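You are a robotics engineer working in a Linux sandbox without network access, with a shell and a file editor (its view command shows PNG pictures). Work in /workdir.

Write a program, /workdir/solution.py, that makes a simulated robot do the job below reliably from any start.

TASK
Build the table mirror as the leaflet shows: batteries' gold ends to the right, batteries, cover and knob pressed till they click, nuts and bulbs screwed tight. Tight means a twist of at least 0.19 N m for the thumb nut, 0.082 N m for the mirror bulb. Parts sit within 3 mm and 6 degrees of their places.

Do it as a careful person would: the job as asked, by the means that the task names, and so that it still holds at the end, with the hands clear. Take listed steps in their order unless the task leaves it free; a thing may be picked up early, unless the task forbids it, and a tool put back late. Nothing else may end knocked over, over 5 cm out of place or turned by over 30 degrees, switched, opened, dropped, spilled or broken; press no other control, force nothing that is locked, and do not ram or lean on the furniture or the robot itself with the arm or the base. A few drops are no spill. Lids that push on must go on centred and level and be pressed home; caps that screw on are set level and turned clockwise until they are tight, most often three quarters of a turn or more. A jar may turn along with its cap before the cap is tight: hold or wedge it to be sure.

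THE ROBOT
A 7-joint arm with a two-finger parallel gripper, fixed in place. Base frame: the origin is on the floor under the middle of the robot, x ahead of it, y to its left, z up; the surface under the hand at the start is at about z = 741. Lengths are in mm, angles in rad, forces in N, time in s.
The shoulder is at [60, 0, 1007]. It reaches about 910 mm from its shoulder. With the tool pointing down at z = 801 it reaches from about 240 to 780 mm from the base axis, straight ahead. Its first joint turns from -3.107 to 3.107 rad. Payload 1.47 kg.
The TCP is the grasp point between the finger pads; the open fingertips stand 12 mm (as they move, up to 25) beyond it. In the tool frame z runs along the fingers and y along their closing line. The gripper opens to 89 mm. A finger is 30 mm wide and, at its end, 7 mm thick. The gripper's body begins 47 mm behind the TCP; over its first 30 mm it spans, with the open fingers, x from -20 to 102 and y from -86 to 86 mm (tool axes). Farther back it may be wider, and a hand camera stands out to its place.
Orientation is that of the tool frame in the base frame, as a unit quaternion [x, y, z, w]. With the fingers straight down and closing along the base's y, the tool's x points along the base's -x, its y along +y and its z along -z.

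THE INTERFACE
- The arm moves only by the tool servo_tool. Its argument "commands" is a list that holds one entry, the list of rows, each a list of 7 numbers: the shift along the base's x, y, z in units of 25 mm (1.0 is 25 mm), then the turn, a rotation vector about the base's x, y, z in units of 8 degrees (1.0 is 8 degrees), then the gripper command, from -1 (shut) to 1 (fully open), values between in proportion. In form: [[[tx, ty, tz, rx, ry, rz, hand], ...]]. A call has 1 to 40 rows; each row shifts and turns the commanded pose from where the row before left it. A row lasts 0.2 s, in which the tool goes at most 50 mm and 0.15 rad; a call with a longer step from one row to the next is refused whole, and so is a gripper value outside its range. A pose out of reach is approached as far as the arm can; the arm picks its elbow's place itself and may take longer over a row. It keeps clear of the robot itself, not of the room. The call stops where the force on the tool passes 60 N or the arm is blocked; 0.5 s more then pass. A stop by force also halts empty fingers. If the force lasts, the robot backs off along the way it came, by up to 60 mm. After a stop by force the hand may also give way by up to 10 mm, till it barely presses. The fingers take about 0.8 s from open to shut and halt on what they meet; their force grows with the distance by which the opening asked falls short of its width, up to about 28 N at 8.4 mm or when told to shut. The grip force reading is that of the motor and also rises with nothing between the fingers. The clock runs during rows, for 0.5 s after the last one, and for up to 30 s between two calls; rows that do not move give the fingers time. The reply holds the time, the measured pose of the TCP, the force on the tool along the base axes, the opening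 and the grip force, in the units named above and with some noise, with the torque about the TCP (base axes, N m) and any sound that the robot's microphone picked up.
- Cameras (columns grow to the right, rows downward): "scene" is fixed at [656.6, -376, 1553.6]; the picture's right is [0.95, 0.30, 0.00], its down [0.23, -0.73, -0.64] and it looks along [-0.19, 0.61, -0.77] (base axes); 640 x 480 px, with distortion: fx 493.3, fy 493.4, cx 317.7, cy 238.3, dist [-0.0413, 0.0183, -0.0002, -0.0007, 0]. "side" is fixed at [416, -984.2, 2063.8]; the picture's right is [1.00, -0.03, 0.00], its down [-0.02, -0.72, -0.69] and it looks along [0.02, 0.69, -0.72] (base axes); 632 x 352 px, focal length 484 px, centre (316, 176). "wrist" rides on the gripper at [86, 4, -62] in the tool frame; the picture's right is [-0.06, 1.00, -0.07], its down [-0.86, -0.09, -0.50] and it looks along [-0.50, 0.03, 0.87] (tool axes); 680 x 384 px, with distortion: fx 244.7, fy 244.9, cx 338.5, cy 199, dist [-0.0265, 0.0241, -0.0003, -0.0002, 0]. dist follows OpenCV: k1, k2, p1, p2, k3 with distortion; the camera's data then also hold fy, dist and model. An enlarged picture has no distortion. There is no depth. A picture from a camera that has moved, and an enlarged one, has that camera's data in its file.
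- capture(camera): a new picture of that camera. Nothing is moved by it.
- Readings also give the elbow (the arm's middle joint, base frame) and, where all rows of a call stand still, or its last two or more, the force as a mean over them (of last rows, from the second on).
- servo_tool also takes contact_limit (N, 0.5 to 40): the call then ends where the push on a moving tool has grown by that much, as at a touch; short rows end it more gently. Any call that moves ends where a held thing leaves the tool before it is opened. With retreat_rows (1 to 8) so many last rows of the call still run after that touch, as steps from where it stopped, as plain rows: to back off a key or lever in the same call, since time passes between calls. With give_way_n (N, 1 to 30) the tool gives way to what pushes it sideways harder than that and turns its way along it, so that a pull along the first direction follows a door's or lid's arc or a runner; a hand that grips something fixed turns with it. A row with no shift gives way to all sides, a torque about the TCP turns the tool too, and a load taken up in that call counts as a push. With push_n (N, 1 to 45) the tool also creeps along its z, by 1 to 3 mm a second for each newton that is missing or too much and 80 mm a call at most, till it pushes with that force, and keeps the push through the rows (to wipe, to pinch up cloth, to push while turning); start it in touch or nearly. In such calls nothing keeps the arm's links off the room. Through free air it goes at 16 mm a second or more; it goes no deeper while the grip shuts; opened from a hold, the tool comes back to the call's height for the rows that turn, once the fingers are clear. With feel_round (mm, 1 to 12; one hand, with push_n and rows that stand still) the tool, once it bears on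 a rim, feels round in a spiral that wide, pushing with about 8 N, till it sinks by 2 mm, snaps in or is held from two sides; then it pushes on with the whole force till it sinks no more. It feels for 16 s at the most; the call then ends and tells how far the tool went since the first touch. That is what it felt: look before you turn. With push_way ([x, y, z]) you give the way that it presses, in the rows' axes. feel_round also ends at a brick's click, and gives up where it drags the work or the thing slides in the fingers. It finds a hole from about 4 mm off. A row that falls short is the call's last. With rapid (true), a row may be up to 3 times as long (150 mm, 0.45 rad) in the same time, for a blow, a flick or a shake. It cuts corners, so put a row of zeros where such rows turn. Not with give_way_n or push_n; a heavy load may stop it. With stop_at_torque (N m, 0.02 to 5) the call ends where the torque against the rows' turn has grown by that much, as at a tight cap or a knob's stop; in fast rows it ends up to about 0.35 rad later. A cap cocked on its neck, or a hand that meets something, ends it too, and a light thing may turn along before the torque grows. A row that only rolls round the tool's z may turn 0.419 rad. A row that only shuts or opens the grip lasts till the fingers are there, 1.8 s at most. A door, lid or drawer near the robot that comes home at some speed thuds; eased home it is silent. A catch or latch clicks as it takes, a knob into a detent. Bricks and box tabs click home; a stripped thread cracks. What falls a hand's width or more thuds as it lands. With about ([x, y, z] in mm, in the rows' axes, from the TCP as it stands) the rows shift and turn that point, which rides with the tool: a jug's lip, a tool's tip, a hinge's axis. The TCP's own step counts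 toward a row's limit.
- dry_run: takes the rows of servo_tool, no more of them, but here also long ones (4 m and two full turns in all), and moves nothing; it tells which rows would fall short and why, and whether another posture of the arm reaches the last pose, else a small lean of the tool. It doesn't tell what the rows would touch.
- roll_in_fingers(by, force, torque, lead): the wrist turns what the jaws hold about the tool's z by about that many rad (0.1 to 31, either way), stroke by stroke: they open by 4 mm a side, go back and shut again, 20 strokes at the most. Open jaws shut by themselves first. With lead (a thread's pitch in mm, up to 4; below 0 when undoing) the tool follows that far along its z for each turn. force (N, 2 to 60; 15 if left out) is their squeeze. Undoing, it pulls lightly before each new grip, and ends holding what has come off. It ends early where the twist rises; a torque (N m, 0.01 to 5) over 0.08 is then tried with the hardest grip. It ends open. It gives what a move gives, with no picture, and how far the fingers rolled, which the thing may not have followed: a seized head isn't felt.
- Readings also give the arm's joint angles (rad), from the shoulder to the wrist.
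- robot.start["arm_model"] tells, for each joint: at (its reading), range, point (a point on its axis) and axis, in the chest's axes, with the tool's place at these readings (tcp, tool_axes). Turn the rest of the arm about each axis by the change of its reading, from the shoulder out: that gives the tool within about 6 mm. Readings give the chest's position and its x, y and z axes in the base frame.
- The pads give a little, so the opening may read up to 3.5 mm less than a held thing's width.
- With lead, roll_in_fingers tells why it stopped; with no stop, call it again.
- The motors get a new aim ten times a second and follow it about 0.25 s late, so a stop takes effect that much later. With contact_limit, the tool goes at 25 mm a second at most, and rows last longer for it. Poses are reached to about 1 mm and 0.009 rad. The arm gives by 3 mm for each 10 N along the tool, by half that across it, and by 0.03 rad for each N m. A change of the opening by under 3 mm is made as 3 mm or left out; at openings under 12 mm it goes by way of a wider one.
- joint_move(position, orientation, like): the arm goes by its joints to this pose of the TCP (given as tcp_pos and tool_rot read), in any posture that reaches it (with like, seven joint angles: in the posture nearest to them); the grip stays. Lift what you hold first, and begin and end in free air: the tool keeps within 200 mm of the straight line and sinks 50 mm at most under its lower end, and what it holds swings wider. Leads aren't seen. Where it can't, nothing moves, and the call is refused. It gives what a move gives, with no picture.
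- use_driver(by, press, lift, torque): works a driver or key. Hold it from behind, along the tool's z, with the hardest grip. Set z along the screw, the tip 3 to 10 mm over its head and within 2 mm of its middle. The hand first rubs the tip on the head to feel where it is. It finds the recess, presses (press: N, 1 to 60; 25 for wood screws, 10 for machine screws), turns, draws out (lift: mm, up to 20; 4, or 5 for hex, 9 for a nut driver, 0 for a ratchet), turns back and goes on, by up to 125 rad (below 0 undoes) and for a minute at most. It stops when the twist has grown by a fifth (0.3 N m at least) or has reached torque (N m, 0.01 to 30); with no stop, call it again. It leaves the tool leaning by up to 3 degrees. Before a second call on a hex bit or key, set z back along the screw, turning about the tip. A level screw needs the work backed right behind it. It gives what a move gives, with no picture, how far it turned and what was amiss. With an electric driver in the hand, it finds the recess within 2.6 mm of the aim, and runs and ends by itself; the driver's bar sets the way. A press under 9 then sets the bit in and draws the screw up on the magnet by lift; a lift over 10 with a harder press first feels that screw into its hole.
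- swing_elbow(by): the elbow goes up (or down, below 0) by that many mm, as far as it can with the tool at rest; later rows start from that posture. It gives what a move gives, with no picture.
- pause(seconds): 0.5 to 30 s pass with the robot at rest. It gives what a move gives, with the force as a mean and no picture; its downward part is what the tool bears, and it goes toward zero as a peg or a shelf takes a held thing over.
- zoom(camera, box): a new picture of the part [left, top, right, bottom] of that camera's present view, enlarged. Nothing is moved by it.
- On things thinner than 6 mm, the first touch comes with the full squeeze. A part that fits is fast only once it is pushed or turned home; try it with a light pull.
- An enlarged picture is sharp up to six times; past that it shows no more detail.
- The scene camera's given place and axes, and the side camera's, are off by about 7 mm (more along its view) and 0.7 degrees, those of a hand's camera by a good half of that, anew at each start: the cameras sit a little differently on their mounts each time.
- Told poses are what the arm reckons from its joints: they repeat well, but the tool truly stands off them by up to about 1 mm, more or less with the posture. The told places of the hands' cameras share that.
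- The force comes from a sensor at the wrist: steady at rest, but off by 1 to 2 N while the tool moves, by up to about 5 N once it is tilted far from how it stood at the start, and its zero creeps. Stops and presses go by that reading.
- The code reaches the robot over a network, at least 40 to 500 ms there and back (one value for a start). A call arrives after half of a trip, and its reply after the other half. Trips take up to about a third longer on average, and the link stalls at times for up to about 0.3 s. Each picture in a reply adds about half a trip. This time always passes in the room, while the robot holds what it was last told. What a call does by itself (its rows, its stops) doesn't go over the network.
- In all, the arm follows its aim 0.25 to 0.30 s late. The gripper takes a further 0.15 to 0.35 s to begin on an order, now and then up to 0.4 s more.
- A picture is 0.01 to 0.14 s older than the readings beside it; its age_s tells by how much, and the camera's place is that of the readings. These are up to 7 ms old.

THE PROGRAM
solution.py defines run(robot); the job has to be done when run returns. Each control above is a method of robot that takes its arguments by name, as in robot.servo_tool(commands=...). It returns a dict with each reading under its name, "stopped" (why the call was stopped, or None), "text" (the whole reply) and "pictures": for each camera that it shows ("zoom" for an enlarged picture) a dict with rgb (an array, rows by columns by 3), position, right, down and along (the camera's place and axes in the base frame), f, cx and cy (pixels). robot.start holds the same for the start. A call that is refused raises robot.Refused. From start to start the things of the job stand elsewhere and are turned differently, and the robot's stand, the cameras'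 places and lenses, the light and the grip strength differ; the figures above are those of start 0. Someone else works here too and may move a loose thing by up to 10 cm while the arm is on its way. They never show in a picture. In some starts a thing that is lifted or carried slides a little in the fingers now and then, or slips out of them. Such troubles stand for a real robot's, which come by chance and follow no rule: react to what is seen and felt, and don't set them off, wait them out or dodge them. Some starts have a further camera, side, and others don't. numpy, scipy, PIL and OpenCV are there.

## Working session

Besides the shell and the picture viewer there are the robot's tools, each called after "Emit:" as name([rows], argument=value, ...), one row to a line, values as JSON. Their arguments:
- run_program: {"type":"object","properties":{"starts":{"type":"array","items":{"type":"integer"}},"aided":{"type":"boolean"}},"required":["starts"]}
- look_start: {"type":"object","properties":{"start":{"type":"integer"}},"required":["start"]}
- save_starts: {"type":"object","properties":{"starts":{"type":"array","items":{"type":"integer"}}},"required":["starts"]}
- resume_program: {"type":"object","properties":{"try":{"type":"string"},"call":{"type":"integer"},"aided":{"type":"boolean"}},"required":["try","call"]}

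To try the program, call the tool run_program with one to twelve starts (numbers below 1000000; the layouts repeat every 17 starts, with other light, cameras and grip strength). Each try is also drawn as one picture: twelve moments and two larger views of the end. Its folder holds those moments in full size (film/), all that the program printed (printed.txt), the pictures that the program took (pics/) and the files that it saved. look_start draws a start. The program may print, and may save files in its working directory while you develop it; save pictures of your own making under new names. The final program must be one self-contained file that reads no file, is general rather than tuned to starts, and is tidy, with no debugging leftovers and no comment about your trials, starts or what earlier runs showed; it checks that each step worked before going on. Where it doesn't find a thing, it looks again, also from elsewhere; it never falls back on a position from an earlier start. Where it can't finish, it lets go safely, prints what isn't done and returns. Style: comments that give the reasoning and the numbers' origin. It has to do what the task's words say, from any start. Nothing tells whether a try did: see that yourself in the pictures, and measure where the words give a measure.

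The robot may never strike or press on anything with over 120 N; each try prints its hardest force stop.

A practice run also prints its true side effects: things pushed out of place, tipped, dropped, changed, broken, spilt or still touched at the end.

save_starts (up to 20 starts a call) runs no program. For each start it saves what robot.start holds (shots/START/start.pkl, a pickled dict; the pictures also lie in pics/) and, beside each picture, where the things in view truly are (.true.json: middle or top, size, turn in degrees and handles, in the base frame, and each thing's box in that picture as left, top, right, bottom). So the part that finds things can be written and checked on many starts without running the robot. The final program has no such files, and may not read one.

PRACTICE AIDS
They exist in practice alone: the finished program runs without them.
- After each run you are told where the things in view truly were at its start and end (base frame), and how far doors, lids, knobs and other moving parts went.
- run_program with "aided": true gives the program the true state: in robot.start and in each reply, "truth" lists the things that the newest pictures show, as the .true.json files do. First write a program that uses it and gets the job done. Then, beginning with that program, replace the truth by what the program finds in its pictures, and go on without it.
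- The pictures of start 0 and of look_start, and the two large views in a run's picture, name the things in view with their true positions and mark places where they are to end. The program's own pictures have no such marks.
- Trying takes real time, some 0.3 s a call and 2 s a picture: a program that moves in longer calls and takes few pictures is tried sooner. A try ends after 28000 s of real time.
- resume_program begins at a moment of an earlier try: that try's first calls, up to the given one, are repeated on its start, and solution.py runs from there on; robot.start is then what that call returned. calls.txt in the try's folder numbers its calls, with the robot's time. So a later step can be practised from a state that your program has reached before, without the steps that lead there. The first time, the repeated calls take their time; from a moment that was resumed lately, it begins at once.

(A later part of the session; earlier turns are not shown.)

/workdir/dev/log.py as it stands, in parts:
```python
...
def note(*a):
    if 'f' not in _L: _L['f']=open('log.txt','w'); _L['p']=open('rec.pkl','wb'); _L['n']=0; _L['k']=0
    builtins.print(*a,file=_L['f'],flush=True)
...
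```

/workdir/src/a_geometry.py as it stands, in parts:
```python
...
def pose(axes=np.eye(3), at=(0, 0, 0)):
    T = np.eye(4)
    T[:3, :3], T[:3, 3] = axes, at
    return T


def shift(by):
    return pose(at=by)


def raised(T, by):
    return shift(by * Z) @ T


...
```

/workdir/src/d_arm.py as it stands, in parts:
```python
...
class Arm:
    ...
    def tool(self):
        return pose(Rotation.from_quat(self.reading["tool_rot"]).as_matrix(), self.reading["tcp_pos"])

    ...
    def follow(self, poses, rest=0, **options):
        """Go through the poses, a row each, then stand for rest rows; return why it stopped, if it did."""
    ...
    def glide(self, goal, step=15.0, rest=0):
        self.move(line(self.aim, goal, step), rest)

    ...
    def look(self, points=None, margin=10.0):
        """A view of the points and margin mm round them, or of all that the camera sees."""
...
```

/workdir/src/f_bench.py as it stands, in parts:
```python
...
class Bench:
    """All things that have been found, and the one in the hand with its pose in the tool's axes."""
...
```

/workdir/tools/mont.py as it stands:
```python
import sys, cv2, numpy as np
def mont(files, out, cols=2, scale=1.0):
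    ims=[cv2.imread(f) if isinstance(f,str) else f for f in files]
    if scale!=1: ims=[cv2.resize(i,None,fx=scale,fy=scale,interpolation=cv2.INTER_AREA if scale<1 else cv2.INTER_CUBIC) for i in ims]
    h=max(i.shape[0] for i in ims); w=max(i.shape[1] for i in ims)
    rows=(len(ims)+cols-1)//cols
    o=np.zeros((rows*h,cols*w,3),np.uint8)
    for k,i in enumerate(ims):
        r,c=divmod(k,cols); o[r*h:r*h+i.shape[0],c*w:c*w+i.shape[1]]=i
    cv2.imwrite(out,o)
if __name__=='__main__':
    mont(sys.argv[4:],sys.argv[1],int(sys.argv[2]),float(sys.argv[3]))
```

```bash
cd /workdir && cat src/g_grasps.py src/h_survey.py src/i_handling.py dev/log.py dev/exp1.py tools/build.py tools/lg.py tools/vf.py
```

```text
# ---------------------------------------------------------------------------
# Choosing a grasp that has room and reach both where a part lies and where it goes.
# ---------------------------------------------------------------------------

# A family of grasps: the closing line and the width there, the middle of the gripped faces,
# the leans round the closing line (degrees), how far the fingertips pass that middle (best
# first), how far the pads may sit aside, and an extra cost. Costs only rank the choices.
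Family = namedtuple("Family", "across width middle leans depths asides cost")
FAMILIES = {
    "battery": [Family(Y, 14, (0, 0, 0), (90, 80, 100), (5.5, 4, 2.5), (0, 6, 12), 0),
                Family(Z, 48.6, (0, 0, 0), (0,), (5, 2, 0, -2), (0, 6, 11, 15), 0.3)],
    "cover": [Family(Y, 12, (0, 0, 8.3), (0,), (4,), (0, 6), 0), Family(Y, 12, (0, 0, 8.3), (12,), (1,), (0,), 1),
              Family(X, 32, (0, 0, 8.3), (0, 12), (4, 1), (0,), 1)],
    "pillar": [Family(across, width, (2, 0, 115), (0, 12, 25, 45), (16, 8, 0), (0,), cost)
               for across, width, cost in ((Y, 20, 0), (-Y, 20, 0), (X, 26, 0.3), (-X, 26, 0.3))],
    "pane": [Family(Y, 4, (0, 0, 112), (0, 12), (16,), (0,), 0)],
    "bar": [Family(Y, 32, (0, 0, 8), (0,), (6, 3), (0, 12), 0)],
    "nut": [Family(Y, 26.8, (0, 0, 9.2), (0, 10, 20), (7, 4, 1, -2), (0, 5, 9, 12), 0)],
    "knob": [Family(Y, 30, (0, 0, 8.5), (0, 10, 20, 30), (6.5, 3, -1), (0, 5, 9), 0)],
    "cup": [Family(Y, 40, (0, 0, 42), (0, 10, 20, 30), (14, 6), (0, 6), 0)],
    "bulb": [Family(Y, 28, (0, 0, 40), (0, 10, 20), (12, 6), (0, 6), 0),
             Family(Y, 28, (0, 0, 32), (35, 45, 55), (6, 3.5, 1, -1.5, -4), (0,), 0.1),
             Family(Y, 28, (0, 0, 36), (90, 75, 105), (9, 5, 3, 1.8), (0, 8), 0.2),
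             Family(Z, 62, (0, 0, 31), (0,), (9, 5), (0, 6), 2)],
}
Grasp = namedtuple("Grasp", "cost T width")                 # T is the tool's pose in the part's axes
Stance = namedtuple("Stance", "cost which opening")         # one of several tool poses, and how wide to open there
Plan = namedtuple("Plan", "cost grasp start opening goal parting")
NO_STANCE = Stance(np.inf, None, None)


def grasps(thing):
    found = []
    for family in FAMILIES[thing.kind]:
        down = -X if family.across[2] else -Z
        square = frame(down, np.cross(family.across, down), np.multiply(family.middle, thing.scale))
        width = family.width * thing.scale
        for lean, depth, aside in itertools.product(family.leans, family.depths, family.asides):
            for signed_lean, signed_aside in itertools.product({lean, -lean}, {aside, -aside}):
                T = square @ turn(np.radians(signed_lean) * Y) @ shift([signed_aside, 0, depth - fingertip(width)])
                found.append(Grasp(family.cost + 0.25 * family.depths.index(depth) + (aside / 12) ** 2, T, width))
    return sorted(found, key=lambda grasp: grasp.cost)


def symmetries(kind):
    """The turns that leave a part as it is; round parts are tried every 10 degrees."""
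    count = {"pillar": 1, "cover": 2, "pane": 2, "bar": 2}.get(kind, 36)
    return np.array([turn(2 * np.pi * k / count * Z) for k in range(count)])


def stand_off(T, rise):
    """Where the hand waits over its goal T: up, and back so that the camera sees past the part."""
    return shift((rise + 14) * Z - 20 * unit(T[:3, 0] * [1, 1, 0])) @ T


def best_stance(bench, poses, width, obstacles, rise, limit=np.inf, gaps=(6, 3.5, 2)):
    """The best of these tool poses for the hand to come down to, round something of that width."""
    tilts = np.arccos(np.clip(-poses[:, 2, 2], -1, 1))
    usable = np.flatnonzero(tilts < 1.1)
    if not len(usable):
        return NO_STANCE
    joints, ease = bench.chain.solve(np.r_[poses[usable], [stand_off(T, rise) for T in poses[usable]]])
    ease = ease.reshape(2, -1).min(0)
    costs = np.where(ease > 0, 0.8 * tilts[usable] + 2 * np.maximum(0.25 - ease, 0), np.inf)
    costs += 0.02 * np.abs(joints[:len(usable), 6] - bench.arm.reading["joint angles"][6])
    best = NO_STANCE
    for k in np.argsort(costs):
        T = poses[usable[k]]
        if costs[k] >= min(best.cost, limit):
            break
        # 0.5 mm is what poses are known to; with 2 mm there is room to spare.
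        shut = hand_hull(round(width)).clearance(T, obstacles, 2)
        for rank, side_gap in enumerate(gaps if shut > 0.5 else ()):
            hull = hand_hull(round(width + 2 * side_gap))
            room = min(shut, hull.clearance(T, obstacles, 2))
            cost = costs[k] + 0.2 * rank + 0.5 * (2 - room) ** 2
            if (room > 0.5 and cost < min(best.cost, limit) and bench.forearm_room(joints[k], obstacles) > 10
                    and all(hull.clearance(raised(T, by), obstacles, 1) > 0.5 for by in (12, 30, 60, 100, 140, 180))):
                best = Stance(cost, usable[k], width + 2 * side_gap)
    return best


def plan_move(bench, thing, goals, rise, limit=6.0, instead_of=None):
    """The cheapest way to take thing to one of the goal poses, or None."""
    obstacles, turns = bench.obstacles(thing, instead_of), symmetries(thing.kind)
    starts, ends = thing.T @ turns, np.concatenate([goal @ turns for goal in goals])
    best = None
    for grasp in grasps(thing):
        if grasp.cost >= limit:
            break
        take = best_stance(bench, starts @ grasp.T, grasp.width, obstacles, 30, limit - grasp.cost)
        if take is NO_STANCE:
            continue
        leave = best_stance(bench, ends @ grasp.T, grasp.width, obstacles, rise, limit - grasp.cost - take.cost, (3, 2))
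        if leave is not NO_STANCE:
            limit = grasp.cost + take.cost + leave.cost
            best = Plan(limit, grasp, starts[take.which], take.opening, ends[leave.which], leave.opening)
    return best
# ---------------------------------------------------------------------------
# Measuring where things are.
# ---------------------------------------------------------------------------

SEEN = 0.6                    # a thing that is there shows 0.75 or more of its edges, a wrong guess under 0.45


def fit_resting(bench, thing, views, reach, height=3.0):
    """Fit a thing that rests on something: one that stands is upright, one that lies may slope."""
    axis = thing.T[:3, 2]
    lying = abs(axis[2]) < 0.7
    about = frame(Z, axis if lying else thing.T[:3, 0], thing.middle)
    tilt = (0, 0.1, 0.15) if lying else (0, 0, 0.15)
    return fit(thing, views, reach, (reach, reach, height), tilt, bench.obstacles(thing), about)


def calibrate(bench, base):
    """Measure the camera's seat and colour cast and the base's pose and size, all on the base.

    Views from four sides and two distances leave only the height open: the
    camera may sit higher and the base too. A touch settles that.
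    """
    arm, lens, views = bench.arm, bench.lens, []
    azimuth = heading(bench.outward(base.at(0, 0, 0)))
    for roll, distance in ((-2.4, 460), (-2.4, 330), (-0.8, 330), (0.8, 460), (0.8, 330), (2.4, 330)):
        bench.travel(bench.within_reach(bench.viewpoint(base.at(0, 10, DECK), distance, azimuth - roll)))
        views += [arm.look([base.at(x, y, DECK) for x in (-130, 130) for y in (-70, 70)], 15),
                  arm.look(base.at(20, WELL_Y, DECK), 55)]
        views += [arm.look(base.at(x, ROD_Y, ROD_TOP - 10), 28) for x in (-ROD_X, ROD_X)]
    spots = np.array([[base.at(x, y, DECK) for x in (-50, 60) for y in (-50, -15, 20, 55)]])
    white = np.median([view.colours(view.project(spots)) for view in views[::4]], axis=(0, 1, 2))
    lens.balance = np.float32(lens.balance * white.mean() / white)
    fit(base, views[::4], 12, 10, (0, 0, 0.1), resize=0.04, reseat=True)
    if fit(base, views, 3, (3, 3, 0), (0, 0, 0.1), resize=0.02, reseat=True) < SEEN:
        raise Setback("the base does not look as it should")
    spot, tip = base.at(0, 35, DECK), fingertip(0)
    poses = np.array([frame(-Z, level(side), spot + (tip + 14) * Z) for side in np.radians(range(0, 360, 15))])
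    stance = best_stance(bench, poses, 14, bench.obstacles(), 30, gaps=(6,))
    arm.jaws(0)
    bench.travel(poses[stance.which])
    if not arm.feel_down(arm.aim[2, 3] - 30, 3, step=1):
        raise Setback("the fingers did not meet the base")
    error = arm.tool[2, 3] - tip - spot[2]
    base.T, lens.seat = raised(base.T, error), shift(-error * Z) @ lens.seat
    bench.table = base.T[2, 3]
    arm.glide(raised(arm.aim, 30))
# ---------------------------------------------------------------------------
# Taking a part and putting it down.
# ---------------------------------------------------------------------------

def take(bench, thing, plan, views):
    """Grip the thing as planned and lift it a little."""
    arm = bench.arm
    thing.T = plan.start
    arm.jaws(max(plan.opening, 50))
    bench.travel(stand_off(thing.T @ plan.grasp.T, 30))
    # It may have been moved while the arm was on its way.
    view = arm.look(thing.skin(), 8)
    check = thing.moved(thing.T)
    if fit_resting(bench, check, [view], 2.5, 0.3) < SEEN or np.linalg.norm(check.middle - thing.middle) > 2:
        raise Setback(f"the {thing.kind} is no longer where it was")
    fit_resting(bench, thing, views + [view], 1.5)
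    grip = thing.T @ plan.grasp.T
    arm.opening = plan.opening
    arm.glide(raised(grip, 35), rest=2)
    if arm.feel_down(grip[2, 3], 4, step=4) and gap(arm.tool, grip) > 1.5:
        raise Setback(f"the fingers met something beside the {thing.kind}")
    arm.jaws(0)
    bench.held, bench.in_hand = thing, inverse(arm.tool) @ thing.T
    # The pads centre it and turn it square to themselves; only its place between them stays as measured.
    off = bench.in_hand @ plan.grasp.T
    bench.in_hand = shift(off[:3, 3] * [1, 0, 1]) @ turn(turn_between(np.eye(4), off) * Y) @ inverse(plan.grasp.T)
    arm.glide(raised(arm.aim, 25), step=6, rest=1)
    if not plan.grasp.width - 4 < arm.width < plan.grasp.width + 2:
        raise Setback(f"the fingers did not get the {thing.kind}")


def look_in_hand(bench):
    """Measure how the held thing sits: it can slide along the pads and swing round the closing line."""
    thing, arm = bench.held, bench.arm
    thing.T = arm.tool @ bench.in_hand
    view = arm.look(thing.skin(), 10)
    about, best = view.tool @ shift(15 * Z), (-1.0, None)
    for x, z in itertools.product((0, 4, -4, 8, -8), (0, 3, 6, 9, 12, 16)):
        guess = thing.moved(view.tool @ shift([x, 0, z]) @ bench.in_hand)
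        share = fit(guess, [view], 2.5, (1.5, 0.3, 2.5), (0.004, 0.03, 0.01), about=about)
        slid = np.linalg.norm(guess.middle - thing.middle)
        best = max(best, (share - 0.004 * slid, guess.T), key=lambda found: found[0])
        if best[0] > 0.94 or (z == 16 and best[0] > 0.75):
            break
    thing.T, bench.in_hand = best[1], inverse(view.tool) @ best[1]
    return best[0]


def lower(bench, goal, rise, proud):
    """Lower the held thing to within proud mm of the tool pose goal. Where it meets a rim, try again close by.

    The fits have 0.3 to 0.6 mm of play, about as much as the arm's own scatter.
    """
    arm = bench.arm
    nearby = [0 * X] + [radius * level(2 * np.pi * 0.382 * k) for k, radius in enumerate(np.linspace(0.5, 2.2, 26))]
    arm.glide(raised(goal, rise + 5), step=8, rest=1)
    lowest, tries = rise + 5.0, iter(nearby)
    while True:
        depth = -3 if lowest < 25 or lowest < rise - 22 else lowest - 20
        touched = arm.feel_down(goal[2, 3] + depth, *((5, 1.5) if lowest - depth < 30 else (10, 4)))
        left = arm.tool[2, 3] - goal[2, 3]
        if left < proud:
            return
        if left < lowest - 2:
            lowest, tries = left, iter(nearby)
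            goal = raised(arm.aim, goal[2, 3] - arm.aim[2, 3])
        if touched:
            if (offset := next(tries, None)) is None:
                raise Setback(f"the {bench.held.kind} does not go down into its place")
            arm.move([raised(arm.aim, 2), raised(shift(offset) @ goal, left + 2)])


def let_go(bench, opening):
    arm = bench.arm
    bench.held.T = arm.tool @ bench.in_hand
    bench.held = None
    arm.jaws(opening)
# dev hooks: log calls, views and fits to files
import pickle, time, traceback, builtins
np.set_printoptions(precision=2,suppress=True,linewidth=200)
_L={}
def note(*a):
    if 'f' not in _L: _L['f']=open('log.txt','w'); _L['p']=open('rec.pkl','wb'); _L['n']=0; _L['k']=0
    builtins.print(*a,file=_L['f'],flush=True)
def rec(*a): pickle.dump(a,_L['p']); _L['p'].flush()
_STD=('t:','tcp_pos','tool_rot','ft_force','ft_torque','width','gripper_force','joint angles','elbow','chest','mean force','joints allow')
_call=Arm.call
def _c(self,control,**k):
    r=_call(self,control,**k); R=self.reading
    opt={a:b for a,b in k.items() if a not in('commands','position','orientation','like')}
    extra=' | '.join(l for l in R['text'].split('\n') if l and not l.startswith(_STD))
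    n=len(k['commands'][0]) if 'commands' in k else ''
    note('   .',R['t'],control[:5],n,opt or '',R['tcp_pos'],'err',self.tool[:3,3]-self.aim[:3,3],'F',self.force,'M',R['ft_torque'],'w',R['width'],R['gripper_force'],'q3,7',R['joint angles'][2],R['joint angles'][6],extra[:400])
    return r
Arm.call=_c
_vi=View.__init__
def _v(self,picture,lens,width):
    _vi(self,picture,lens,width)
    if 'f' not in _L: note('')
    self.id=_L['n']; _L['n']+=1
    p=dict(picture); p['rgb']=cv2.imencode('.jpg',np.ascontiguousarray(p['rgb'][:,:,::-1]),[cv2.IMWRITE_JPEG_QUALITY,93,cv2.IMWRITE_JPEG_SAMPLING_FACTOR,cv2.IMWRITE_JPEG_SAMPLING_FACTOR_444])[1]
    rec('view',self.id,p,width)
View.__init__=_v
_fit=fit
def fit(thing,views,reach,slide,tilt,others=Solids(),about=None,**k):
    T0,s0,seat0=thing.T.copy(),thing.scale,views[0].lens.seat.copy(); m0=thing.middle
    sh=_fit(thing,views,reach,slide,tilt,others,about,**k); lens=views[0].lens
    rec('fit',_L['k'],dict(kind=thing.kind,T0=T0,s0=s0,T=thing.T,s=thing.scale,views=[v.id for v in views],args=(reach,slide,tilt),others=(others.T.astype('f4'),others.half.astype('f4'),others.round),about=about,k=k,share=sh,seat0=seat0,seat=lens.seat,told=lens.told_seat,balance=lens.balance))
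    note('  fit',_L['k'],thing.kind,'v%d+%d'%(views[0].id,len(views)),'r',reach,'share %.2f'%sh,'at',thing.middle,'moved',thing.middle-m0,'turn',np.degrees(turn_between(T0,thing.T)),'s %.4f'%thing.scale if k else '')
    _L['k']+=1
    return sh
def truth_things(tr,s):
    out=[]
    for t in tr:
        k=t['name'].split()[-1]; yaw=np.radians(t['yaw']); c=np.array(t['centre']); T=frame(Z,level(yaw),[c[0],c[1],t['foot_top_z'][0]])
        if k=='leaflet' or k not in SHAPES: continue
        if k=='tray' and 'bulb' in t['name']: k='fitted tray'
        if k=='pillar': T=T@shift([-2*s,0,0])
        if k=='battery': T=frame(level(yaw),Z,c)
        if k=='bulb' and t['tilt']>45: T=frame(level(yaw-np.pi/2),Z,c)@shift([0,0,-31*s])
        out.append(Thing(k,T,s))
    return out
def run(robot):
    try: run2(robot)
    except Exception: note(traceback.format_exc()); print('exception')
def run2(robot):
    note('start'); B=Bench(robot); arm=B.arm
    tr={(t['name'],*t['centre']):t for t in robot.start['truth']}
    s=robot.start['truth'][0]['size'][0]/260
    B.things=truth_things(tr.values(),s); base=B.things[0]; B.table=base.T[2,3]
    p=arm.tool[:3,3]; top=B.chain.shoulder+430*B.outward(p)+130*Z
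    arm.glide(pose(arm.tool[:3,:3],top),40)
    arm.swing(frame(-Z,level(heading(B.outward(p))+2.4),top))
    calibrate(B,base); s=base.scale
    cov=[t for t in B.things if t.kind=='cover'][0]
    B.travel(B.viewpoint(cov.middle,300,heading(B.outward(cov.middle))-2))
    for t in truth_things(robot.capture(camera='wrist')['truth'],s):
        if t.kind=='fitted tray' and not any(x.kind==t.kind for x in B.things): B.things.append(t)
    for t in B.things: t.scale=s
    tray=[t for t in B.things if t.kind=='fitted tray'][0]; tray.T[2,3]=B.table
    fit(tray,B.look_twice(tray.middle,150,320),4,(3,3,0),(0,0,0.05),B.obstacles(tray))
    G=lambda p,R=np.eye(4): shift(np.array(p)*s)@R
    seats=[('battery',G((0,-12,17.5+9),turn(np.pi/2*Y)),14),('battery',G((0,-40,17.5+9),turn(np.pi/2*Y)),14),('cover',G((0,-26,31)),4),('pillar',G((-100,44,31)),162),('pillar',G((100,44,31),turn(np.pi*Z)),162),('pane',G((0,44,31)),162),('bar',G((0,44,161)),32),('nut',G((-100,44,177)),16),('nut',G((100,44,177)),16)]+[('bulb',G((x,44,178.5)),12) for x in(-52,0,52)]+[('cup',G((-85,-30,31)),8),('knob',G((85,-30,31)),12)]
    done=[]
    def rel(t): return put(inverse(base.T),t.T[:3,3])/s
    def poke(point,sides):
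        poses=np.array([frame(-Z,level(a),point+8*Z)@turn(l*Y)@shift(-fingertip(0)*Z) for a in sides for l in (0,)])
        st=best_stance(B,poses,0,B.obstacles(),30,gaps=(0,)); note('poke',st)
        if st is NO_STANCE: return
        arm.glide(raised(arm.aim,25)); arm.jaws(0); B.travel(raised(poses[st.which],20)); arm.glide(poses[st.which],5)
        arm.feel_down(arm.aim[2,3]-20,3,1)
        for i in range(20):
            arm.follow([raised(arm.aim,-2)],rest=2)
            if arm.force[2]>49 or 'snap' in arm.heard: break
        arm.follow([raised(arm.aim,-1)],rest=2)
        arm.glide(raised(arm.aim,40))
    def verify(t):
        arm.jaws(60); arm.glide(stand_off(arm.aim,0),rest=1); fit_resting(B,t,[arm.look(t.skin(),10)],4,1); note('verify',t.kind,rel(t))
    for k,g,rise in seats:
        note('=====',k); arm.heard=''; rise*=s
        try:
            c=[t for t in B.things if t.kind==k and t not in done]; t=c[0]; done.append(t)
            arm.jaws(70)
            views=B.look_twice(t.middle,t.shape.radius*s+12,150+t.shape.radius*1.3,[t])
            if abs(t.T[2,2])<0.5:
                f=t.moved(t.T@shift(t.shape.middle*s)@turn(np.pi*X)@shift(-t.shape.middle*s)); B.things.remove(t)
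                if fit_resting(B,f,views,5)>fit_resting(B,t,views,5): t.T=f.T
                B.things.append(t)
            fit_resting(B,t,views,4)
            plan=plan_move(B,t,[base.T@g],rise); up=0
            while k=='battery' and plan is None and up<12: up+=3; plan=plan_move(B,t,[raised(base.T@g,up)],rise)
            note('plan',plan and (plan.cost,plan.opening,plan.parting))
            if plan is None: continue
            g=inverse(base.T)@plan.goal
            take(B,t,plan,views); ih=B.in_hand
            B.travel(stand_off(base.T@g@inverse(B.in_hand),rise)); note('in hand',look_in_hand(B),put(B.in_hand,t.shape.middle*s)-put(ih,t.shape.middle*s),np.degrees(turn_between(ih,B.in_hand)))
            goal=base.T@g; T0=base.T
            fit(base,[arm.look(),arm.look(goal[:3,3]+rise*Z*(k not in('battery',)),40)],3,(3,3,0.3),(0,0,0.02),B.obstacles(base))
            goal=base.T@g@inverse(B.in_hand)
            if k=='battery': arm.glide(raised(goal,15),8,rest=1); arm.feel_down(goal[2,3],4)
            else: lower(B,goal,rise,{'cover':4,'knob':4,'nut':14*s,'bulb':10*s}.get(k,2.5))
            t.T=arm.tool@B.in_hand; note('stopped at',rel(t))
            arm.look(t.skin(),15)
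            if k in('nut','bulb'):
                arm.follow([],rest=2); arm.follow([raised(arm.aim,-1.5)],rest=2); t.T=arm.tool@B.in_hand; note('pushed',rel(t))
                if angle_between(arm.aim[:3,2],-Z)>0.05 or len(c)==1:
                    let_go(B,plan.parting); arm.look(t.skin(),15); arm.glide(raised(arm.aim,45),6); verify(t)
                    poses=np.array([frame(-Z,level(a),t.at(0,0,{'nut':4,'bulb':30}[k]))@shift(-fingertip(28)*Z) for a in np.arange(0,6.2,0.3)])
                    st=best_stance(B,poses,28*s,B.obstacles(t),20); arm.jaws(st.opening); B.travel(raised(poses[st.which],40)); arm.feel_down(poses[st.which][2,3],4,4); arm.jaws(0)
                    B.in_hand=inverse(arm.tool)@t.T
                B.held=None
                for i in range(6):
                    arm.call('roll_in_fingers',by=6.28,force=20,torque={'nut':0.24,'bulb':0.11}[k],lead={'nut':1.25,'bulb':2}[k]); arm.lose_aim()
                    t.T=arm.tool@B.in_hand; note('rolled',rel(t)); fit(t.moved(t.T),[arm.look(t.skin(),15)],3,(0.5,0.5,3),0)
                    if 'twist' in arm.reading['text'] or arm.reading['stopped']: break
                arm.opening=arm.width
                arm.glide(raised(arm.aim,45),8)
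            else:
                let_go(B,plan.parting)
                if k=='battery': t.T=raised(t.T,-9*s-up)
                if k in('battery','cover','knob'):
                    arm.look(t.skin(),15)
                    top=np.r_[t.middle[:2],t.skin()[:,2].max()]
                    poke(top,heading(base.T[:3,0])+(np.arange(0,6.2,0.2) if k=='knob' else np.array([0,np.pi])))
                else: arm.glide(raised(arm.aim,70 if k in('pillar','pane') else 35),8)
            verify(t)
        except Setback as e:
            note('SETBACK',e); B.held=None; arm.jaws(arm.width+8); arm.follow(line(arm.aim,B.within_reach(raised(arm.aim,70)),10))
    arm.follow(line(arm.aim,B.within_reach(raised(arm.aim,200)),30))
"""build.py [dev files...]: concatenates src/[a-y]_*.py (+ dev hooks) into solution.py"""
import glob,sys
parts=[open(f).read().strip('\n') for f in sorted(glob.glob('/workdir/src/[0a-y]_*.py'))]
parts+=[open('/workdir/dev/'+f+'.py').read() for f in sys.argv[1:]]
s='\n\n\n'.join(parts)+'\n'
s=s.replace('"""\n\n\nimport','"""\n\nimport')
compile(s,'solution.py','exec'); open('/workdir/solution.py','w').write(s); print(len(s.splitlines()),'lines')
"""lg.py run start [section-regex] [-a]: compact log"""
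import sys,re
f=f'/workdir/runs/{sys.argv[1]}_start{sys.argv[2]}/log.txt'; pat=sys.argv[3] if len(sys.argv)>3 and sys.argv[3][0]!='-' else '.'
on=pat=='.'
for l in open(f):
    l=l.rstrip()
    if l.startswith('====='): on=bool(re.search(pat,l))
    if not on: continue
    if l.startswith('   .'):
        if '-q' in sys.argv and 'heard' not in l: continue
        if '-a' not in sys.argv and not re.search(r"heard|stopped|roll_|push_n",l): continue
        l=re.sub(r"the force on the tool changed.*","touch",l); l=re.sub(r" q3,7 \S+ \S+","",l); l=l.replace("'contact_limit'","cl")
        if '-m' not in sys.argv: l=re.sub(r" M \[.*?\]","",l)
    if l.startswith('  fit') and ('-q' in sys.argv or '-n' in sys.argv): continue
    l=re.sub(r"np\.\w+\((.*?)\)",r"\1",l); l=re.sub(r"(\.\d\d)\d{3,}",r"\1",l)
    l=re.sub(r"\[([^\]]*)\]",lambda m:'['+re.sub(r"-?\d+\.\d*",lambda x:'%g'%(round(float(x[0]),2 if '-m' in sys.argv else 1)+0),m[1]).replace(',','').strip()+']',l)
    print(re.sub(r" +"," ",l)[:420])
"""vf.py run start cols scale ids...: draws fits (fN: all its views, fN.k: k-th) or raw views (vN)"""
exec(open('/workdir/tools/dev.py').read())
def load_rec(run,st):
    V={};F={};O=[]; f=open(f'/workdir/runs/{run}_start{st}/rec.pkl','rb')
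    while True:
        try: r=pickle.load(f)
        except Exception: break
        if r[0]=='view': V[r[1]]=r[2:]
        elif r[0]=='fit': F[r[1]]=r[2]
        else: O.append(r)
    return V,F,O
def mkview(V,i,lens):
    p=dict(V[i][0]); p['rgb']=cv2.imdecode(p['rgb'],1)[:,:,::-1]; v=View(p,lens,V[i][1]); v.id=i; return v
def mkfit(V,f,start=False):
    lens=Lens(f['told']); lens.seat=f['seat0' if start else 'seat']; lens.balance=f['balance']
    return Thing(f['kind'],f['T0' if start else 'T'],f['s0' if start else 's']),[mkview(V,i,lens) for i in f['views']],Solids(f['others'][0].astype(float),*f['others'][1:])
if __name__=='__main__' and sys.argv[0].endswith('vf.py'):
    ims=[]; run=sys.argv[1]; V,F,_=load_rec(run,sys.argv[2])
    for a in sys.argv[5:]:
        if a[0]=='s': V,F,_=load_rec(run,a[1:]); continue
        if a[0]=='v': new=[cv2.imdecode(V[int(a[1:])][0]['rgb'],1)]
        else:
            n,*k=a[1:].split('.'); t,vs,o=mkfit(V,F[int(n)]); new=[draw(v,[t],o) for v in ([vs[int(x)] for x in k] or vs)]
        for im in new: cv2.putText(im,a,(5,20),0,0.7,(0,255,255),2); ims.append(im)
    mont(ims,'/workdir/tmp/a.png',int(sys.argv[3]),float(sys.argv[4]))
```

View /workdir/start0/pics/000_scene.png

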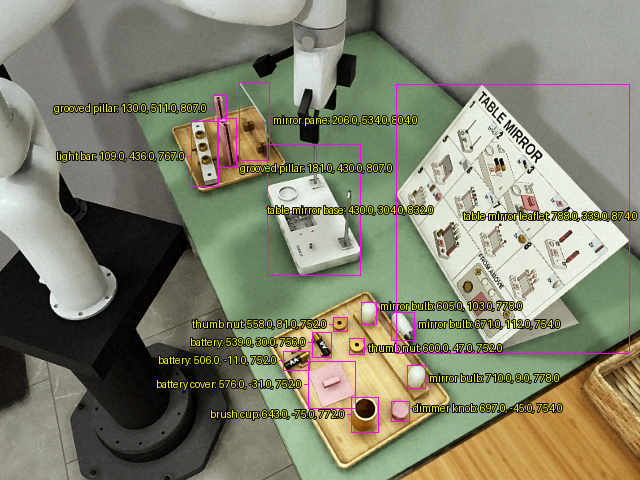

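```bash
cd /workdir && python3 -c "
import cv2
im=cv2.imread('tmp/leaf.png'); print(im.shape); cv2.imwrite('tmp/a.png',cv2.resize(im,None,fx=1400/im.shape[1],fy=1400/im.shape[1],interpolation=cv2.INTER_AREA))"; cat tools/dev.py; ls runs/008_start10 runs/008_start10/film; python3 tools/lg.py 008 10 'pillar|pane|bar|nut' -q | head -60
```

```text
(1260, 1800, 3)
"""loads src/*.py into this namespace, plus drawing helpers"""
import glob,pickle,sys,time,os
sys.path.insert(0,'/workdir/tools')
from mont import mont
for _f in sorted(glob.glob('/workdir/src/[a-y]_*.py')): exec(compile(open(_f).read(),_f,'exec'))
np.set_printoptions(precision=2,suppress=True,linewidth=170)
def load_shots(run,st,lens=None):
    d=pickle.load(open(f'/workdir/runs/{run}_start{st}/shots.pkl','rb'))
    if lens is None:
        rel=[inverse(pose(sh['R'],sh['p']))@camera_pose(sh['pic']) for sh in d['shots']]
        lens=Lens(pose(Rotation.from_matrix([r[:3,:3] for r in rel]).mean().as_matrix(),np.mean([r[:3,3] for r in rel],0)))
    V=[]
    for sh in d['shots']:
        p=dict(sh['pic']); p['rgb']=cv2.imdecode(p['rgb'],1); v=View(p,lens,sh['width']); v.tag=sh['tag']; V.append(v)
    return d,lens,V
def draw(view,things,others=None,spread=0.45):
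    im=np.clip(255*(view.rgb*view.lens.balance/255)**0.8,0,255).astype(np.uint8)[:,:,::-1].copy()
    for t in things:
        e=Edges(t,view,1.0,others if others is not None else all_solids([o for o in things if o is not t]))
        if not e.count: continue
        miss,r,_=e.compare(t,spread)
        for uv,k in zip(e.uv,r): cv2.circle(im,tuple(np.round(uv*4).astype(int)),4,(0,255,0) if k>0.12 else (0,0,255),-1,cv2.LINE_AA,2)
    return im
def truth_things(tr,s=None):
    s=s or tr[0]['size'][0]/260; out=[]
    for t in tr:
        k=t['name'].split()[-1]; yaw=np.radians(t['yaw']); c=np.array(t['centre']); T=frame(Z,level(yaw),[c[0],c[1],t['foot_top_z'][0]])
        if k=='leaflet': continue
        if k=='tray' and 'bulb' in t['name']: k='fitted tray'
        if k=='pillar': T=T@shift([-2*s,0,0])
        if k=='battery': T=frame(level(yaw),Z,c)
        if k=='bulb' and t['tilt']>45: T=frame(level(yaw-np.pi/2),Z,c)@shift([0,0,-31*s])
        out.append(Thing(k,T,s))
    return out
runs/008_start10:
calls.txt
film
film.png
log.txt
pics
printed.txt
rec.pkl
solution.py

runs/008_start10/film:
00_0s.png
01_23s.png
02_51s.png
03_74s.png
04_95s.png
05_126s.png
06_149s.png
07_187s.png
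08_233s.png
09_290s.png
10_368s.png
11_454s.png
===== pillar
plan (0.00, 31.50, 25.50)
in hand 0.97 [0.1 -0.1 4] [0 0.9 -0.3]
stopped at [-100.3 44.1 30.9]
verify pillar [-99.7 44.2 30.6]
===== pillar
plan (0.08, 31.50, 25.50)
in hand 0.98 [-1.2 -0.3 0.7] [0.1 0.1 -0.1]
stopped at [99.2 44.4 30.6]
verify pillar [100.3 44.6 30.2]
===== pane
plan (0.00, 15.90, 9.90)
in hand 0.93 [0.1 -0.1 8.9] [0 0.4 -0.1]
stopped at [-0.1 44.6 31.6]
verify pane [-0.1 44.6 32]
===== bar
plan (0.05, 43.20, 37.20)
SETBACK stopped in row 6: the held thing left the tool; the commanded pose is now the measured one
===== nut
plan (0.19, 38.13, 32.13)
in hand 0.98 [-1.4 -0.2 0.9] [0 -0.5 -0.1]
stopped at [-100 43.6 190.6]
pushed [-99.9 43.6 189.3]
Traceback (most recent call last):
 File "solution.py", line 1195, in run
 try: run2(robot)
 ~~~~^^^^^^^
 File "solution.py", line 1264, in run2
 arm.call('roll_in_fingers',by=6.28,force=20,torque={'nut':0.24,'bulb':0.11}[k],lead={'nut':1.25,'bulb':2}[k]); arm.lose_aim()
 ^^^^^^^^^^^^
AttributeError: 'Arm' object has no attribute 'lose_aim'
```

View /workdir/tmp/a.png

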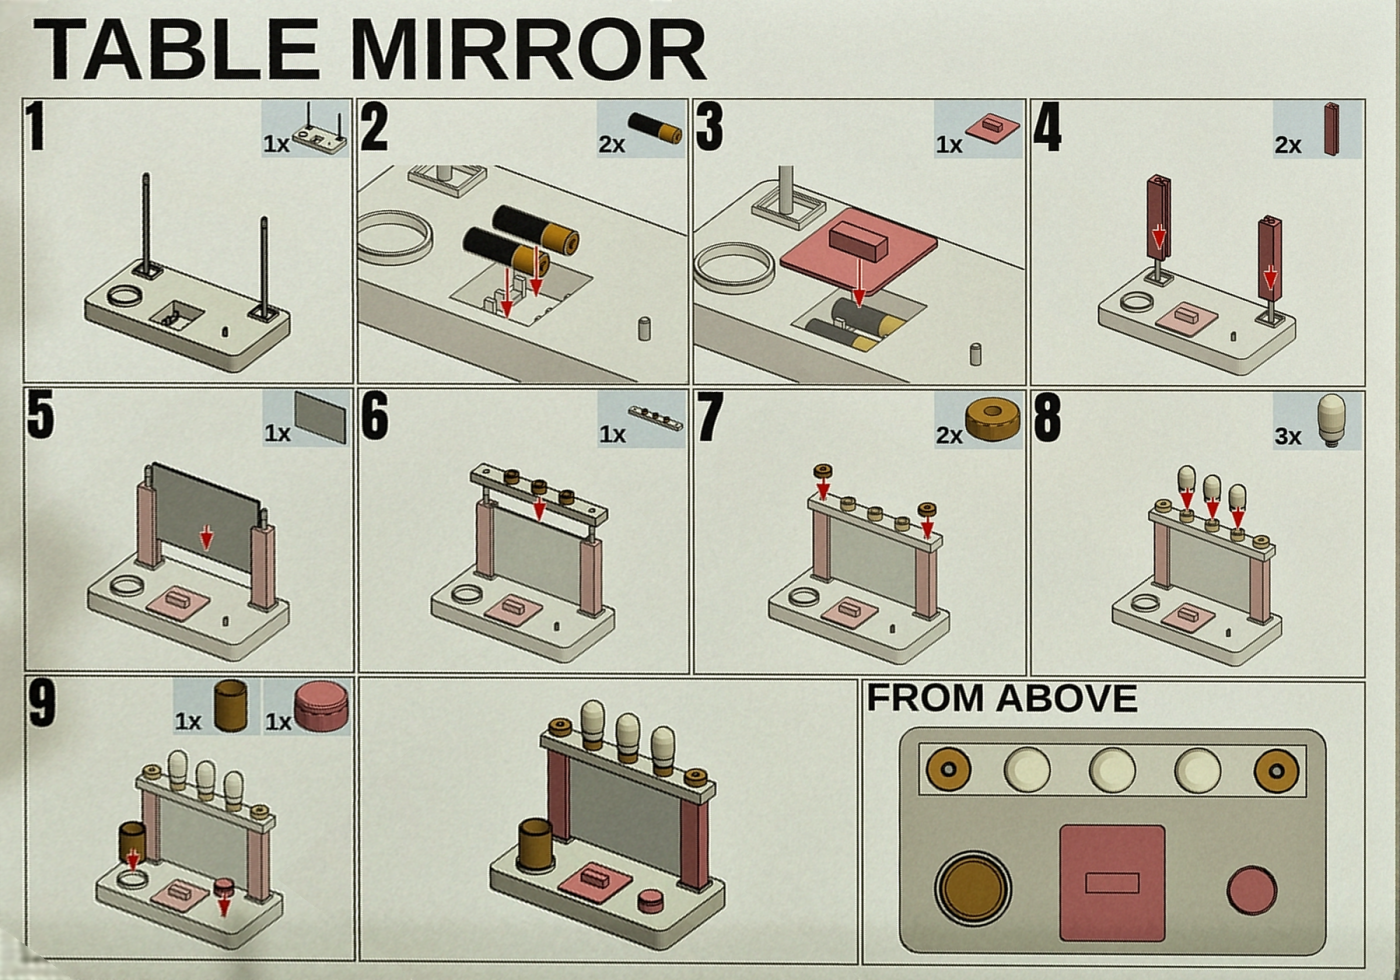

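```bash
cd /workdir && python3 tools/lg.py 008 10 'pillar' -a -n | sed -n 12,34p | cut -c1-150; head -3 runs/008_start10/calls.txt; grep -n . runs/008_start10/calls.txt | sed -n 175,215p | cut -c1-70 | paste - - 
```

```text
 . 225.8 servo 6 [425.4 292.8 881.4] err [0.4 0.5 -0.3] F [-0.3 0.2 -0.6] w 19.6 28.4
 . 228.3 servo 8 [425.2 292.2 1081] err [0.2 -0.1 -0.7] F [-0.4 0 -1] w 19.6 27.5
 . 230.5 joint [566.2 32.2 1081.6] err [141.2 -260.1 -0.1] F [-0.2 0.2 -0.4] w 19.6 28.0
 . 232.5 servo 3 [567.9 31 1053.6] err [0.6 0.1 -0.1] F [-0.1 0.1 -0.3] w 19.6 27.7
in hand 0.97 [0.1 -0.1 4] [0 0.9 -0.3]
 . 234.3 servo 4 [563.5 9.9 1048.9] err [0.3 -0.1 0.3] F [-0.1 0.2 -0.5] w 19.6 27.4
 . 237.8 servo 14 {cl: 5} [563.4 10.4 1029.1] err [0.2 0.4 0.5] F [-0.4 0.2 -0.6] w 19.6 28.2
 . 239.3 servo 13 {cl: 5} [563.4 10.5 1027.9] err [0.2 0.5 18.8] F [-0.5 0.1 0.4] w 19.6 27.5 stopped in row 5: touch
 . 240.3 servo 2 [563.4 10.4 1029.8] err [0.2 0.4 -0.1] F [-0.5 0.3 -0.7] w 19.6 28.0
 . 241.9 servo 14 {cl: 5} [563.5 10.4 1028.2] err [0.3 0.4 19.1] F [-0.5 0.3 0.1] w 19.6 27.9 stopped in row 5: touch
 . 242.9 servo 2 [563.6 10.3 1029.7] err [-0.1 0.3 -0.5] F [-0.4 0.1 -0.6] w 19.6 27.7
 . 244.5 servo 15 {cl: 5} [563.5 10.3 1027.9] err [-0.2 0.3 18.8] F [-0.4 0.3 0.2] w 19.6 28.0 stopped in row 5: touch
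 . 245.5 servo 2 [563.4 10.4 1029.7] err [0.7 0 -0.2] F [-0.3 0.2 -0.8] w 19.6 27.7
 . 248.9 servo 14 {cl: 5} [563 10.6 1009] err [0.2 0.2 -0.1] F [-0.1 0.4 -0.5] w 19.6 27.8
 . 256.1 servo 32 {cl: 10} [563.1 10.7 885.5] err [0.3 0.3 2.9] F [-0.6 0.1 0.3] w 19.6 27.7 stopped in row 32: touch
stopped at [-100.3 44.1 30.9]
 . 258.0 servo 1 [563.1 10.7 885.5] err [0.3 0.3 0] F [-0.5 0.2 0.1] w 25.5 0.0
 . 260.4 servo 9 [562.9 11.1 955.7] err [0.1 0.7 0.2] F [-0.4 0.3 -0.4] w 25.5 0.1
 . 261.8 servo 1 [562.9 11 955.6] err [0.1 0.6 0.1] F [-0.3 0.3 -0.3] w 60.5 0.0
 . 263.0 servo 3 [566.9 30.6 969.9] err [-0.3 0.7 0.4] F [-0.4 0.4 -0.4] w 60.5 0.1
verify pillar [-99.7 44.2 30.6]
===== pillar
 . 264.3 servo 1 [566.9 30.5 969.9] err [-0.3 0.6 0.4] F [-0.3 0.4 -0.4] w 70.4 0.0
1 0.1 s capture
2 1.1 s servo_tool
3 7.3 s joint_move
175:175 215.1 s joint_move	176:176 215.2 s zoom
177:177 216.8 s servo_tool	178:178 218.8 s joint_move
179:179 218.9 s zoom	180:180 220.4 s servo_tool
181:181 222.8 s servo_tool	182:182 224.0 s servo_tool
183:183 225.8 s servo_tool	184:184 228.3 s servo_tool
185:185 230.5 s joint_move	186:186 232.5 s servo_tool
187:187 232.6 s zoom	188:188 232.7 s zoom
189:189 232.8 s zoom	190:190 234.3 s servo_tool
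191:191 237.8 s servo_tool	192:192 239.3 s servo_tool
193:193 240.3 s servo_tool	194:194 241.9 s servo_tool
195:195 242.9 s servo_tool	196:196 244.5 s servo_tool
197:197 245.5 s servo_tool	198:198 248.9 s servo_tool
199:199 256.1 s servo_tool	200:200 256.2 s zoom
201:201 258.0 s servo_tool	202:202 260.4 s servo_tool
203:203 261.8 s servo_tool	204:204 263.0 s servo_tool
205:205 263.0 s zoom	206:206 264.3 s servo_tool
207:207 266.6 s joint_move	208:208 266.6 s zoom
209:209 268.8 s joint_move	210:210 268.9 s zoom
211:211 270.5 s servo_tool	212:212 275.1 s joint_move
213:213 275.1 s zoom	214:214 276.6 s servo_tool
215:215 279.0 s servo_tool	
```

```bash
cd /workdir && cat > dev/exp2.py <<'EOF'
def run(robot):
    try: run2(robot)
    except Exception: note(traceback.format_exc()); print('exception')
def run2(robot):
    note('start'); B=Bench(robot); arm=B.arm
    home=pose(arm.tool[:3,:3],[563.1,10.7,1031])
    for i,(off,push,r) in enumerate([((1.3,0),3,2),((-1.3,0),3,2),((0,1.3),3,2),((0,-1.3),3,2),((1.3,0),8,3),((-1.3,0),8,3),((0,1.3),8,3),((0,-1.3),8,3)]):
        note('=====',off,push,r)
        arm.glide(shift([*off,0])@home,rest=2)
        arm.follow([arm.aim]*3,push_n=push,feel_round=r)
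        arm.aim=arm.tool
        arm.follow([],rest=2)
        arm.glide(raised(arm.aim,1031-arm.aim[2,3]),5,rest=2)
        arm.look()
EOF
python3 tools/build.py log exp2
```

```text
1197 lines
```

Emit:
resume_program(try="008_start10", call=197)

```text
start 10: the program ran to its end; ended at 401 s after 41 calls; force stops 0; side effects: none; picture: runs/009_start10/film.png
truly, at the start (base frame, mm): table mirror base middle [500.0, -73.0, 824.0], turned -103.0 degrees; grooved pillar middle [425.0, 293.0, 799.0], turned -83.0 degrees; grooved pillar middle [407.0, 209.0, 799.0], turned -91.0 degrees; mirror pane middle [486.0, 261.0, 796.0], turned 93.0 degrees; light bar middle [355.0, 250.0, 757.0], turned 84.0 degrees; brush cup middle [375.0, -474.0, 762.0], turned -104.0 degrees; battery middle [390.0, -296.0, 742.0], turned -7.0 degrees; battery middle [337.0, -300.0, 746.0], turned 95.0 degrees; battery cover middle [361.0, -381.0, 742.0], turned 167.0 degrees; thumb nut middle [419.0, -267.0, 742.0], turned -160.0 degrees; thumb nut middle [442.0, -356.0, 742.0], turned 80.0 degrees; mirror bulb middle [483.0, -287.0, 768.0], turned -131.0 degrees; mirror bulb middle [526.0, -360.0, 776.0], turned -97.0 degrees; mirror bulb middle [535.0, -460.0, 776.0], turned -112.0 degrees; dimmer knob middle [433.0, -449.0, 744.0], turned -84.0 degrees; table mirror leaflet middle [782.0, -225.0, 863.0], turned -108.0 degrees
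truly, at the end (base frame, mm): table mirror base middle [500.0, -73.0, 824.0], turned -103.0 degrees; grooved pillar middle [563.0, 11.0, 829.0], turned -110.0 degrees; grooved pillar middle [407.0, 209.0, 799.0], turned -91.0 degrees; mirror pane middle [486.0, 261.0, 796.0], turned 93.0 degrees; light bar middle [355.0, 250.0, 757.0], turned 84.0 degrees; brush cup middle [375.0, -474.0, 762.0], turned -104.0 degrees; battery middle [489.0, -70.0, 749.0], turned -103.0 degrees; battery middle [462.0, -64.0, 750.0], turned -103.0 degrees; battery cover middle [476.0, -67.0, 768.0], turned -103.0 degrees; thumb nut middle [419.0, -267.0, 742.0], turned -160.0 degrees; thumb nut middle [442.0, -356.0, 742.0], turned 80.0 degrees; mirror bulb middle [483.0, -287.0, 768.0], turned -131.0 degrees; mirror bulb middle [526.0, -360.0, 776.0], turned -97.0 degrees; mirror bulb middle [535.0, -460.0, 776.0], turned -112.0 degrees; dimmer knob middle [433.0, -449.0, 744.0], turned -84.0 degrees; table mirror leaflet middle [782.0, -225.0, 863.0], turned -108.0 degrees
```

```bash
cd /workdir && python3 tools/lg.py 009 10 . -a | cut -c1-330 | head -40
```

```text
start
===== (1.3, 0) 3 2
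 . 247.3 servo 3 [563.8 10.9 1030.9] err [-0.6 0.2 -0.1] F [-0.3 0.2 0.2] w 88.8 0.0
 . 259.9 servo 3 {'push_n': 3, 'feel_round': 2} [564 12.1 950.9] err [-0.4 1.4 -80.1] F [-0.2 0.2 0] w 88.8 0.1
 . 261.1 servo 3 [564 12.1 951] err [0 0 0.1] F [-0.3 0 0] w 88.8 0.1
 . 265.5 servo 19 [564.3 12.3 1030.7] err [0.3 0.2 -0.3] F [-0.4 0.1 -0.1] w 88.8 0.1
===== (-1.3, 0) 3 2
 . 266.7 servo 3 [561.8 10.3 1030.8] err [0 -0.4 -0.2] F [-0.3 0.4 -0.3] w 88.8 0.1
 . 279.3 servo 3 {'push_n': 3, 'feel_round': 2} [562.3 11.4 951] err [0.5 0.7 -80] F [-0.3 0.2 0] w 88.8 0.1
 . 280.5 servo 3 [562.4 11.4 951.1] err [0.1 0 0.1] F [-0.5 0.3 0.1] w 88.8 0.1
 . 284.7 servo 18 [562 11.9 1031.1] err [-0.3 0.5 0.1] F [-0.5 0.3 0] w 88.8 0.1
===== (0, 1.3) 3 2
 . 286.0 servo 3 [562.6 12.4 1030.9] err [-0.5 0.4 -0.1] F [-0.7 0.2 -0.1] w 88.8 0.0
 . 298.6 servo 3 {'push_n': 3, 'feel_round': 2} [563.6 12.9 951] err [0.5 0.9 -80] F [-0.2 0.1 0] w 88.8 0.1
 . 299.8 servo 3 [563.6 12.9 951.1] err [0 0 0.1] F [-0.2 0.2 0.1] w 88.8 0.0
 . 304.0 servo 18 [563.1 13.2 1031] err [-0.5 0.3 0] F [-0.4 0.1 -0.1] w 88.8 0.0
===== (0, -1.3) 3 2
 . 305.3 servo 3 [562.8 10.1 1030.7] err [-0.3 0.7 -0.3] F [-0.4 0.1 -0.1] w 88.8 0.0
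 . 317.9 servo 3 {'push_n': 3, 'feel_round': 2} [562.8 10.4 950.8] err [-0.3 1 -80.2] F [-0.2 0.1 0] w 88.8 0.2
 . 319.1 servo 3 [562.8 10.4 950.9] err [0 0 0.1] F [-0.4 0.1 0.1] w 88.8 0.0
 . 323.4 servo 19 [562.8 10.8 1030.8] err [0 0.4 -0.2] F [0 0.4 -0.1] w 88.8 0.0
===== (1.3, 0) 8 3
 . 324.7 servo 3 [564.5 11 1030.4] err [0.1 0.3 -0.6] F [-0.2 0.3 -0.2] w 88.8 0.1
 . 337.3 servo 3 {'push_n': 8, 'feel_round': 3} [565 11.8 950.7] err [0.6 1.1 -80.3] F [0 0.3 0] w 88.8 0.0
 . 338.5 servo 3 [565 11.8 950.7] err [0 0 0] F [0 0.3 0] w 88.8 0.1
 . 342.9 servo 19 [565 12 1030.3] err [0 0.2 -0.7] F [-0.2 0 -0.2] w 88.8 0.1
===== (-1.3, 0) 8 3
 . 344.2 servo 3 [561.9 10.7 1030.4] err [0.1 0 -0.6] F [-0.4 0.4 0] w 88.8 0.0
 . 356.8 servo 3 {'push_n': 8, 'feel_round': 3} [562 11.5 950.7] err [0.2 0.8 -80.3] F [-0.1 0.1 0] w 88.8 0.0
 . 358.0 servo 3 [562 11.5 950.7] err [0 0 0] F [-0.2 0.1 0] w 88.8 0.0
 . 362.4 servo 19 [561.7 12.2 1030.5] err [-0.3 0.7 -0.5] F [-0.1 0 0] w 88.8 0.1
===== (0, 1.3) 8 3
 . 363.6 servo 3 [563.2 12 1030.1] err [0.1 0 -0.9] F [-0.4 0 -0.1] w 88.8 0.0
 . 376.2 servo 3 {'push_n': 8, 'feel_round': 3} [563.3 13.6 950.5] err [0.2 1.6 -80.5] F [0 0.1 -0.1] w 88.8 0.0
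 . 377.4 servo 3 [563.3 13.7 950.5] err [0 0.1 0] F [-0.1 0.1 -0.1] w 88.8 0.0
 . 381.8 servo 19 [563.1 13.7 1030.6] err [-0.2 0.1 -0.4] F [-0.3 0.1 -0.1] w 88.8 0.1
===== (0, -1.3) 8 3
 . 383.1 servo 3 [562.9 9.2 1030.2] err [-0.2 -0.2 -0.8] F [-0.1 -0.1 -0.1] w 88.8 0.1
 . 395.7 servo 3 {'push_n': 8, 'feel_round': 3} [563.5 10.2 950.1] err [0.4 0.8 -80.9] F [-0.2 0.1 0] w 88.8 0.1
 . 396.9 servo 3 [563.5 10.2 950.2] err [0 0 0.1] F [-0.3 0.2 0.1] w 88.8 0.2
```

```bash
cd /workdir && sed -i "s/arm=B.arm$/arm=B.arm; arm.opening=0/" dev/exp2.py && python3 tools/build.py log exp2
```

```text
1197 lines
```

Emit:
resume_program(try="008_start10", call=197)

```text
start 10: the program ran to its end; ended at 388 s after 41 calls; force stops 0; side effects: mirror pillar is still touched; picture: runs/010_start10/film.png
truly, at the start (base frame, mm): table mirror base middle [500.0, -73.0, 824.0], turned -103.0 degrees; grooved pillar middle [425.0, 293.0, 799.0], turned -83.0 degrees; grooved pillar middle [407.0, 209.0, 799.0], turned -91.0 degrees; mirror pane middle [486.0, 261.0, 796.0], turned 93.0 degrees; light bar middle [355.0, 250.0, 757.0], turned 84.0 degrees; brush cup middle [375.0, -474.0, 762.0], turned -104.0 degrees; battery middle [390.0, -296.0, 742.0], turned -7.0 degrees; battery middle [337.0, -300.0, 746.0], turned 95.0 degrees; battery cover middle [361.0, -381.0, 742.0], turned 167.0 degrees; thumb nut middle [419.0, -267.0, 742.0], turned -160.0 degrees; thumb nut middle [442.0, -356.0, 742.0], turned 80.0 degrees; mirror bulb middle [483.0, -287.0, 768.0], turned -131.0 degrees; mirror bulb middle [526.0, -360.0, 776.0], turned -97.0 degrees; mirror bulb middle [535.0, -460.0, 776.0], turned -112.0 degrees; dimmer knob middle [433.0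, -449.0, 744.0], turned -84.0 degrees; table mirror leaflet middle [782.0, -225.0, 863.0], turned -108.0 degrees
truly, at the end (base frame, mm): table mirror base middle [500.0, -73.0, 824.0], turned -103.0 degrees; grooved pillar middle [563.0, 12.0, 968.0], turned -103.0 degrees; grooved pillar middle [407.0, 209.0, 799.0], turned -91.0 degrees; mirror pane middle [486.0, 261.0, 796.0], turned 93.0 degrees; light bar middle [355.0, 250.0, 757.0], turned 84.0 degrees; brush cup middle [375.0, -474.0, 762.0], turned -104.0 degrees; battery cover middle [476.0, -67.0, 768.0], turned -103.0 degrees; thumb nut middle [419.0, -267.0, 742.0], turned -160.0 degrees; thumb nut middle [442.0, -356.0, 742.0], turned 80.0 degrees; mirror bulb middle [483.0, -287.0, 768.0], turned -131.0 degrees; mirror bulb middle [526.0, -360.0, 776.0], turned -97.0 degrees; mirror bulb middle [535.0, -460.0, 776.0], turned -112.0 degrees; dimmer knob middle [433.0, -449.0, 744.0], turned -84.0 degrees; table mirror leaflet middle [782.0, -225.0, 863.0], turned -108.0 degrees; mirror frame tray middle [406.0, 257.0, 744.0], turned -87.0 degrees
```

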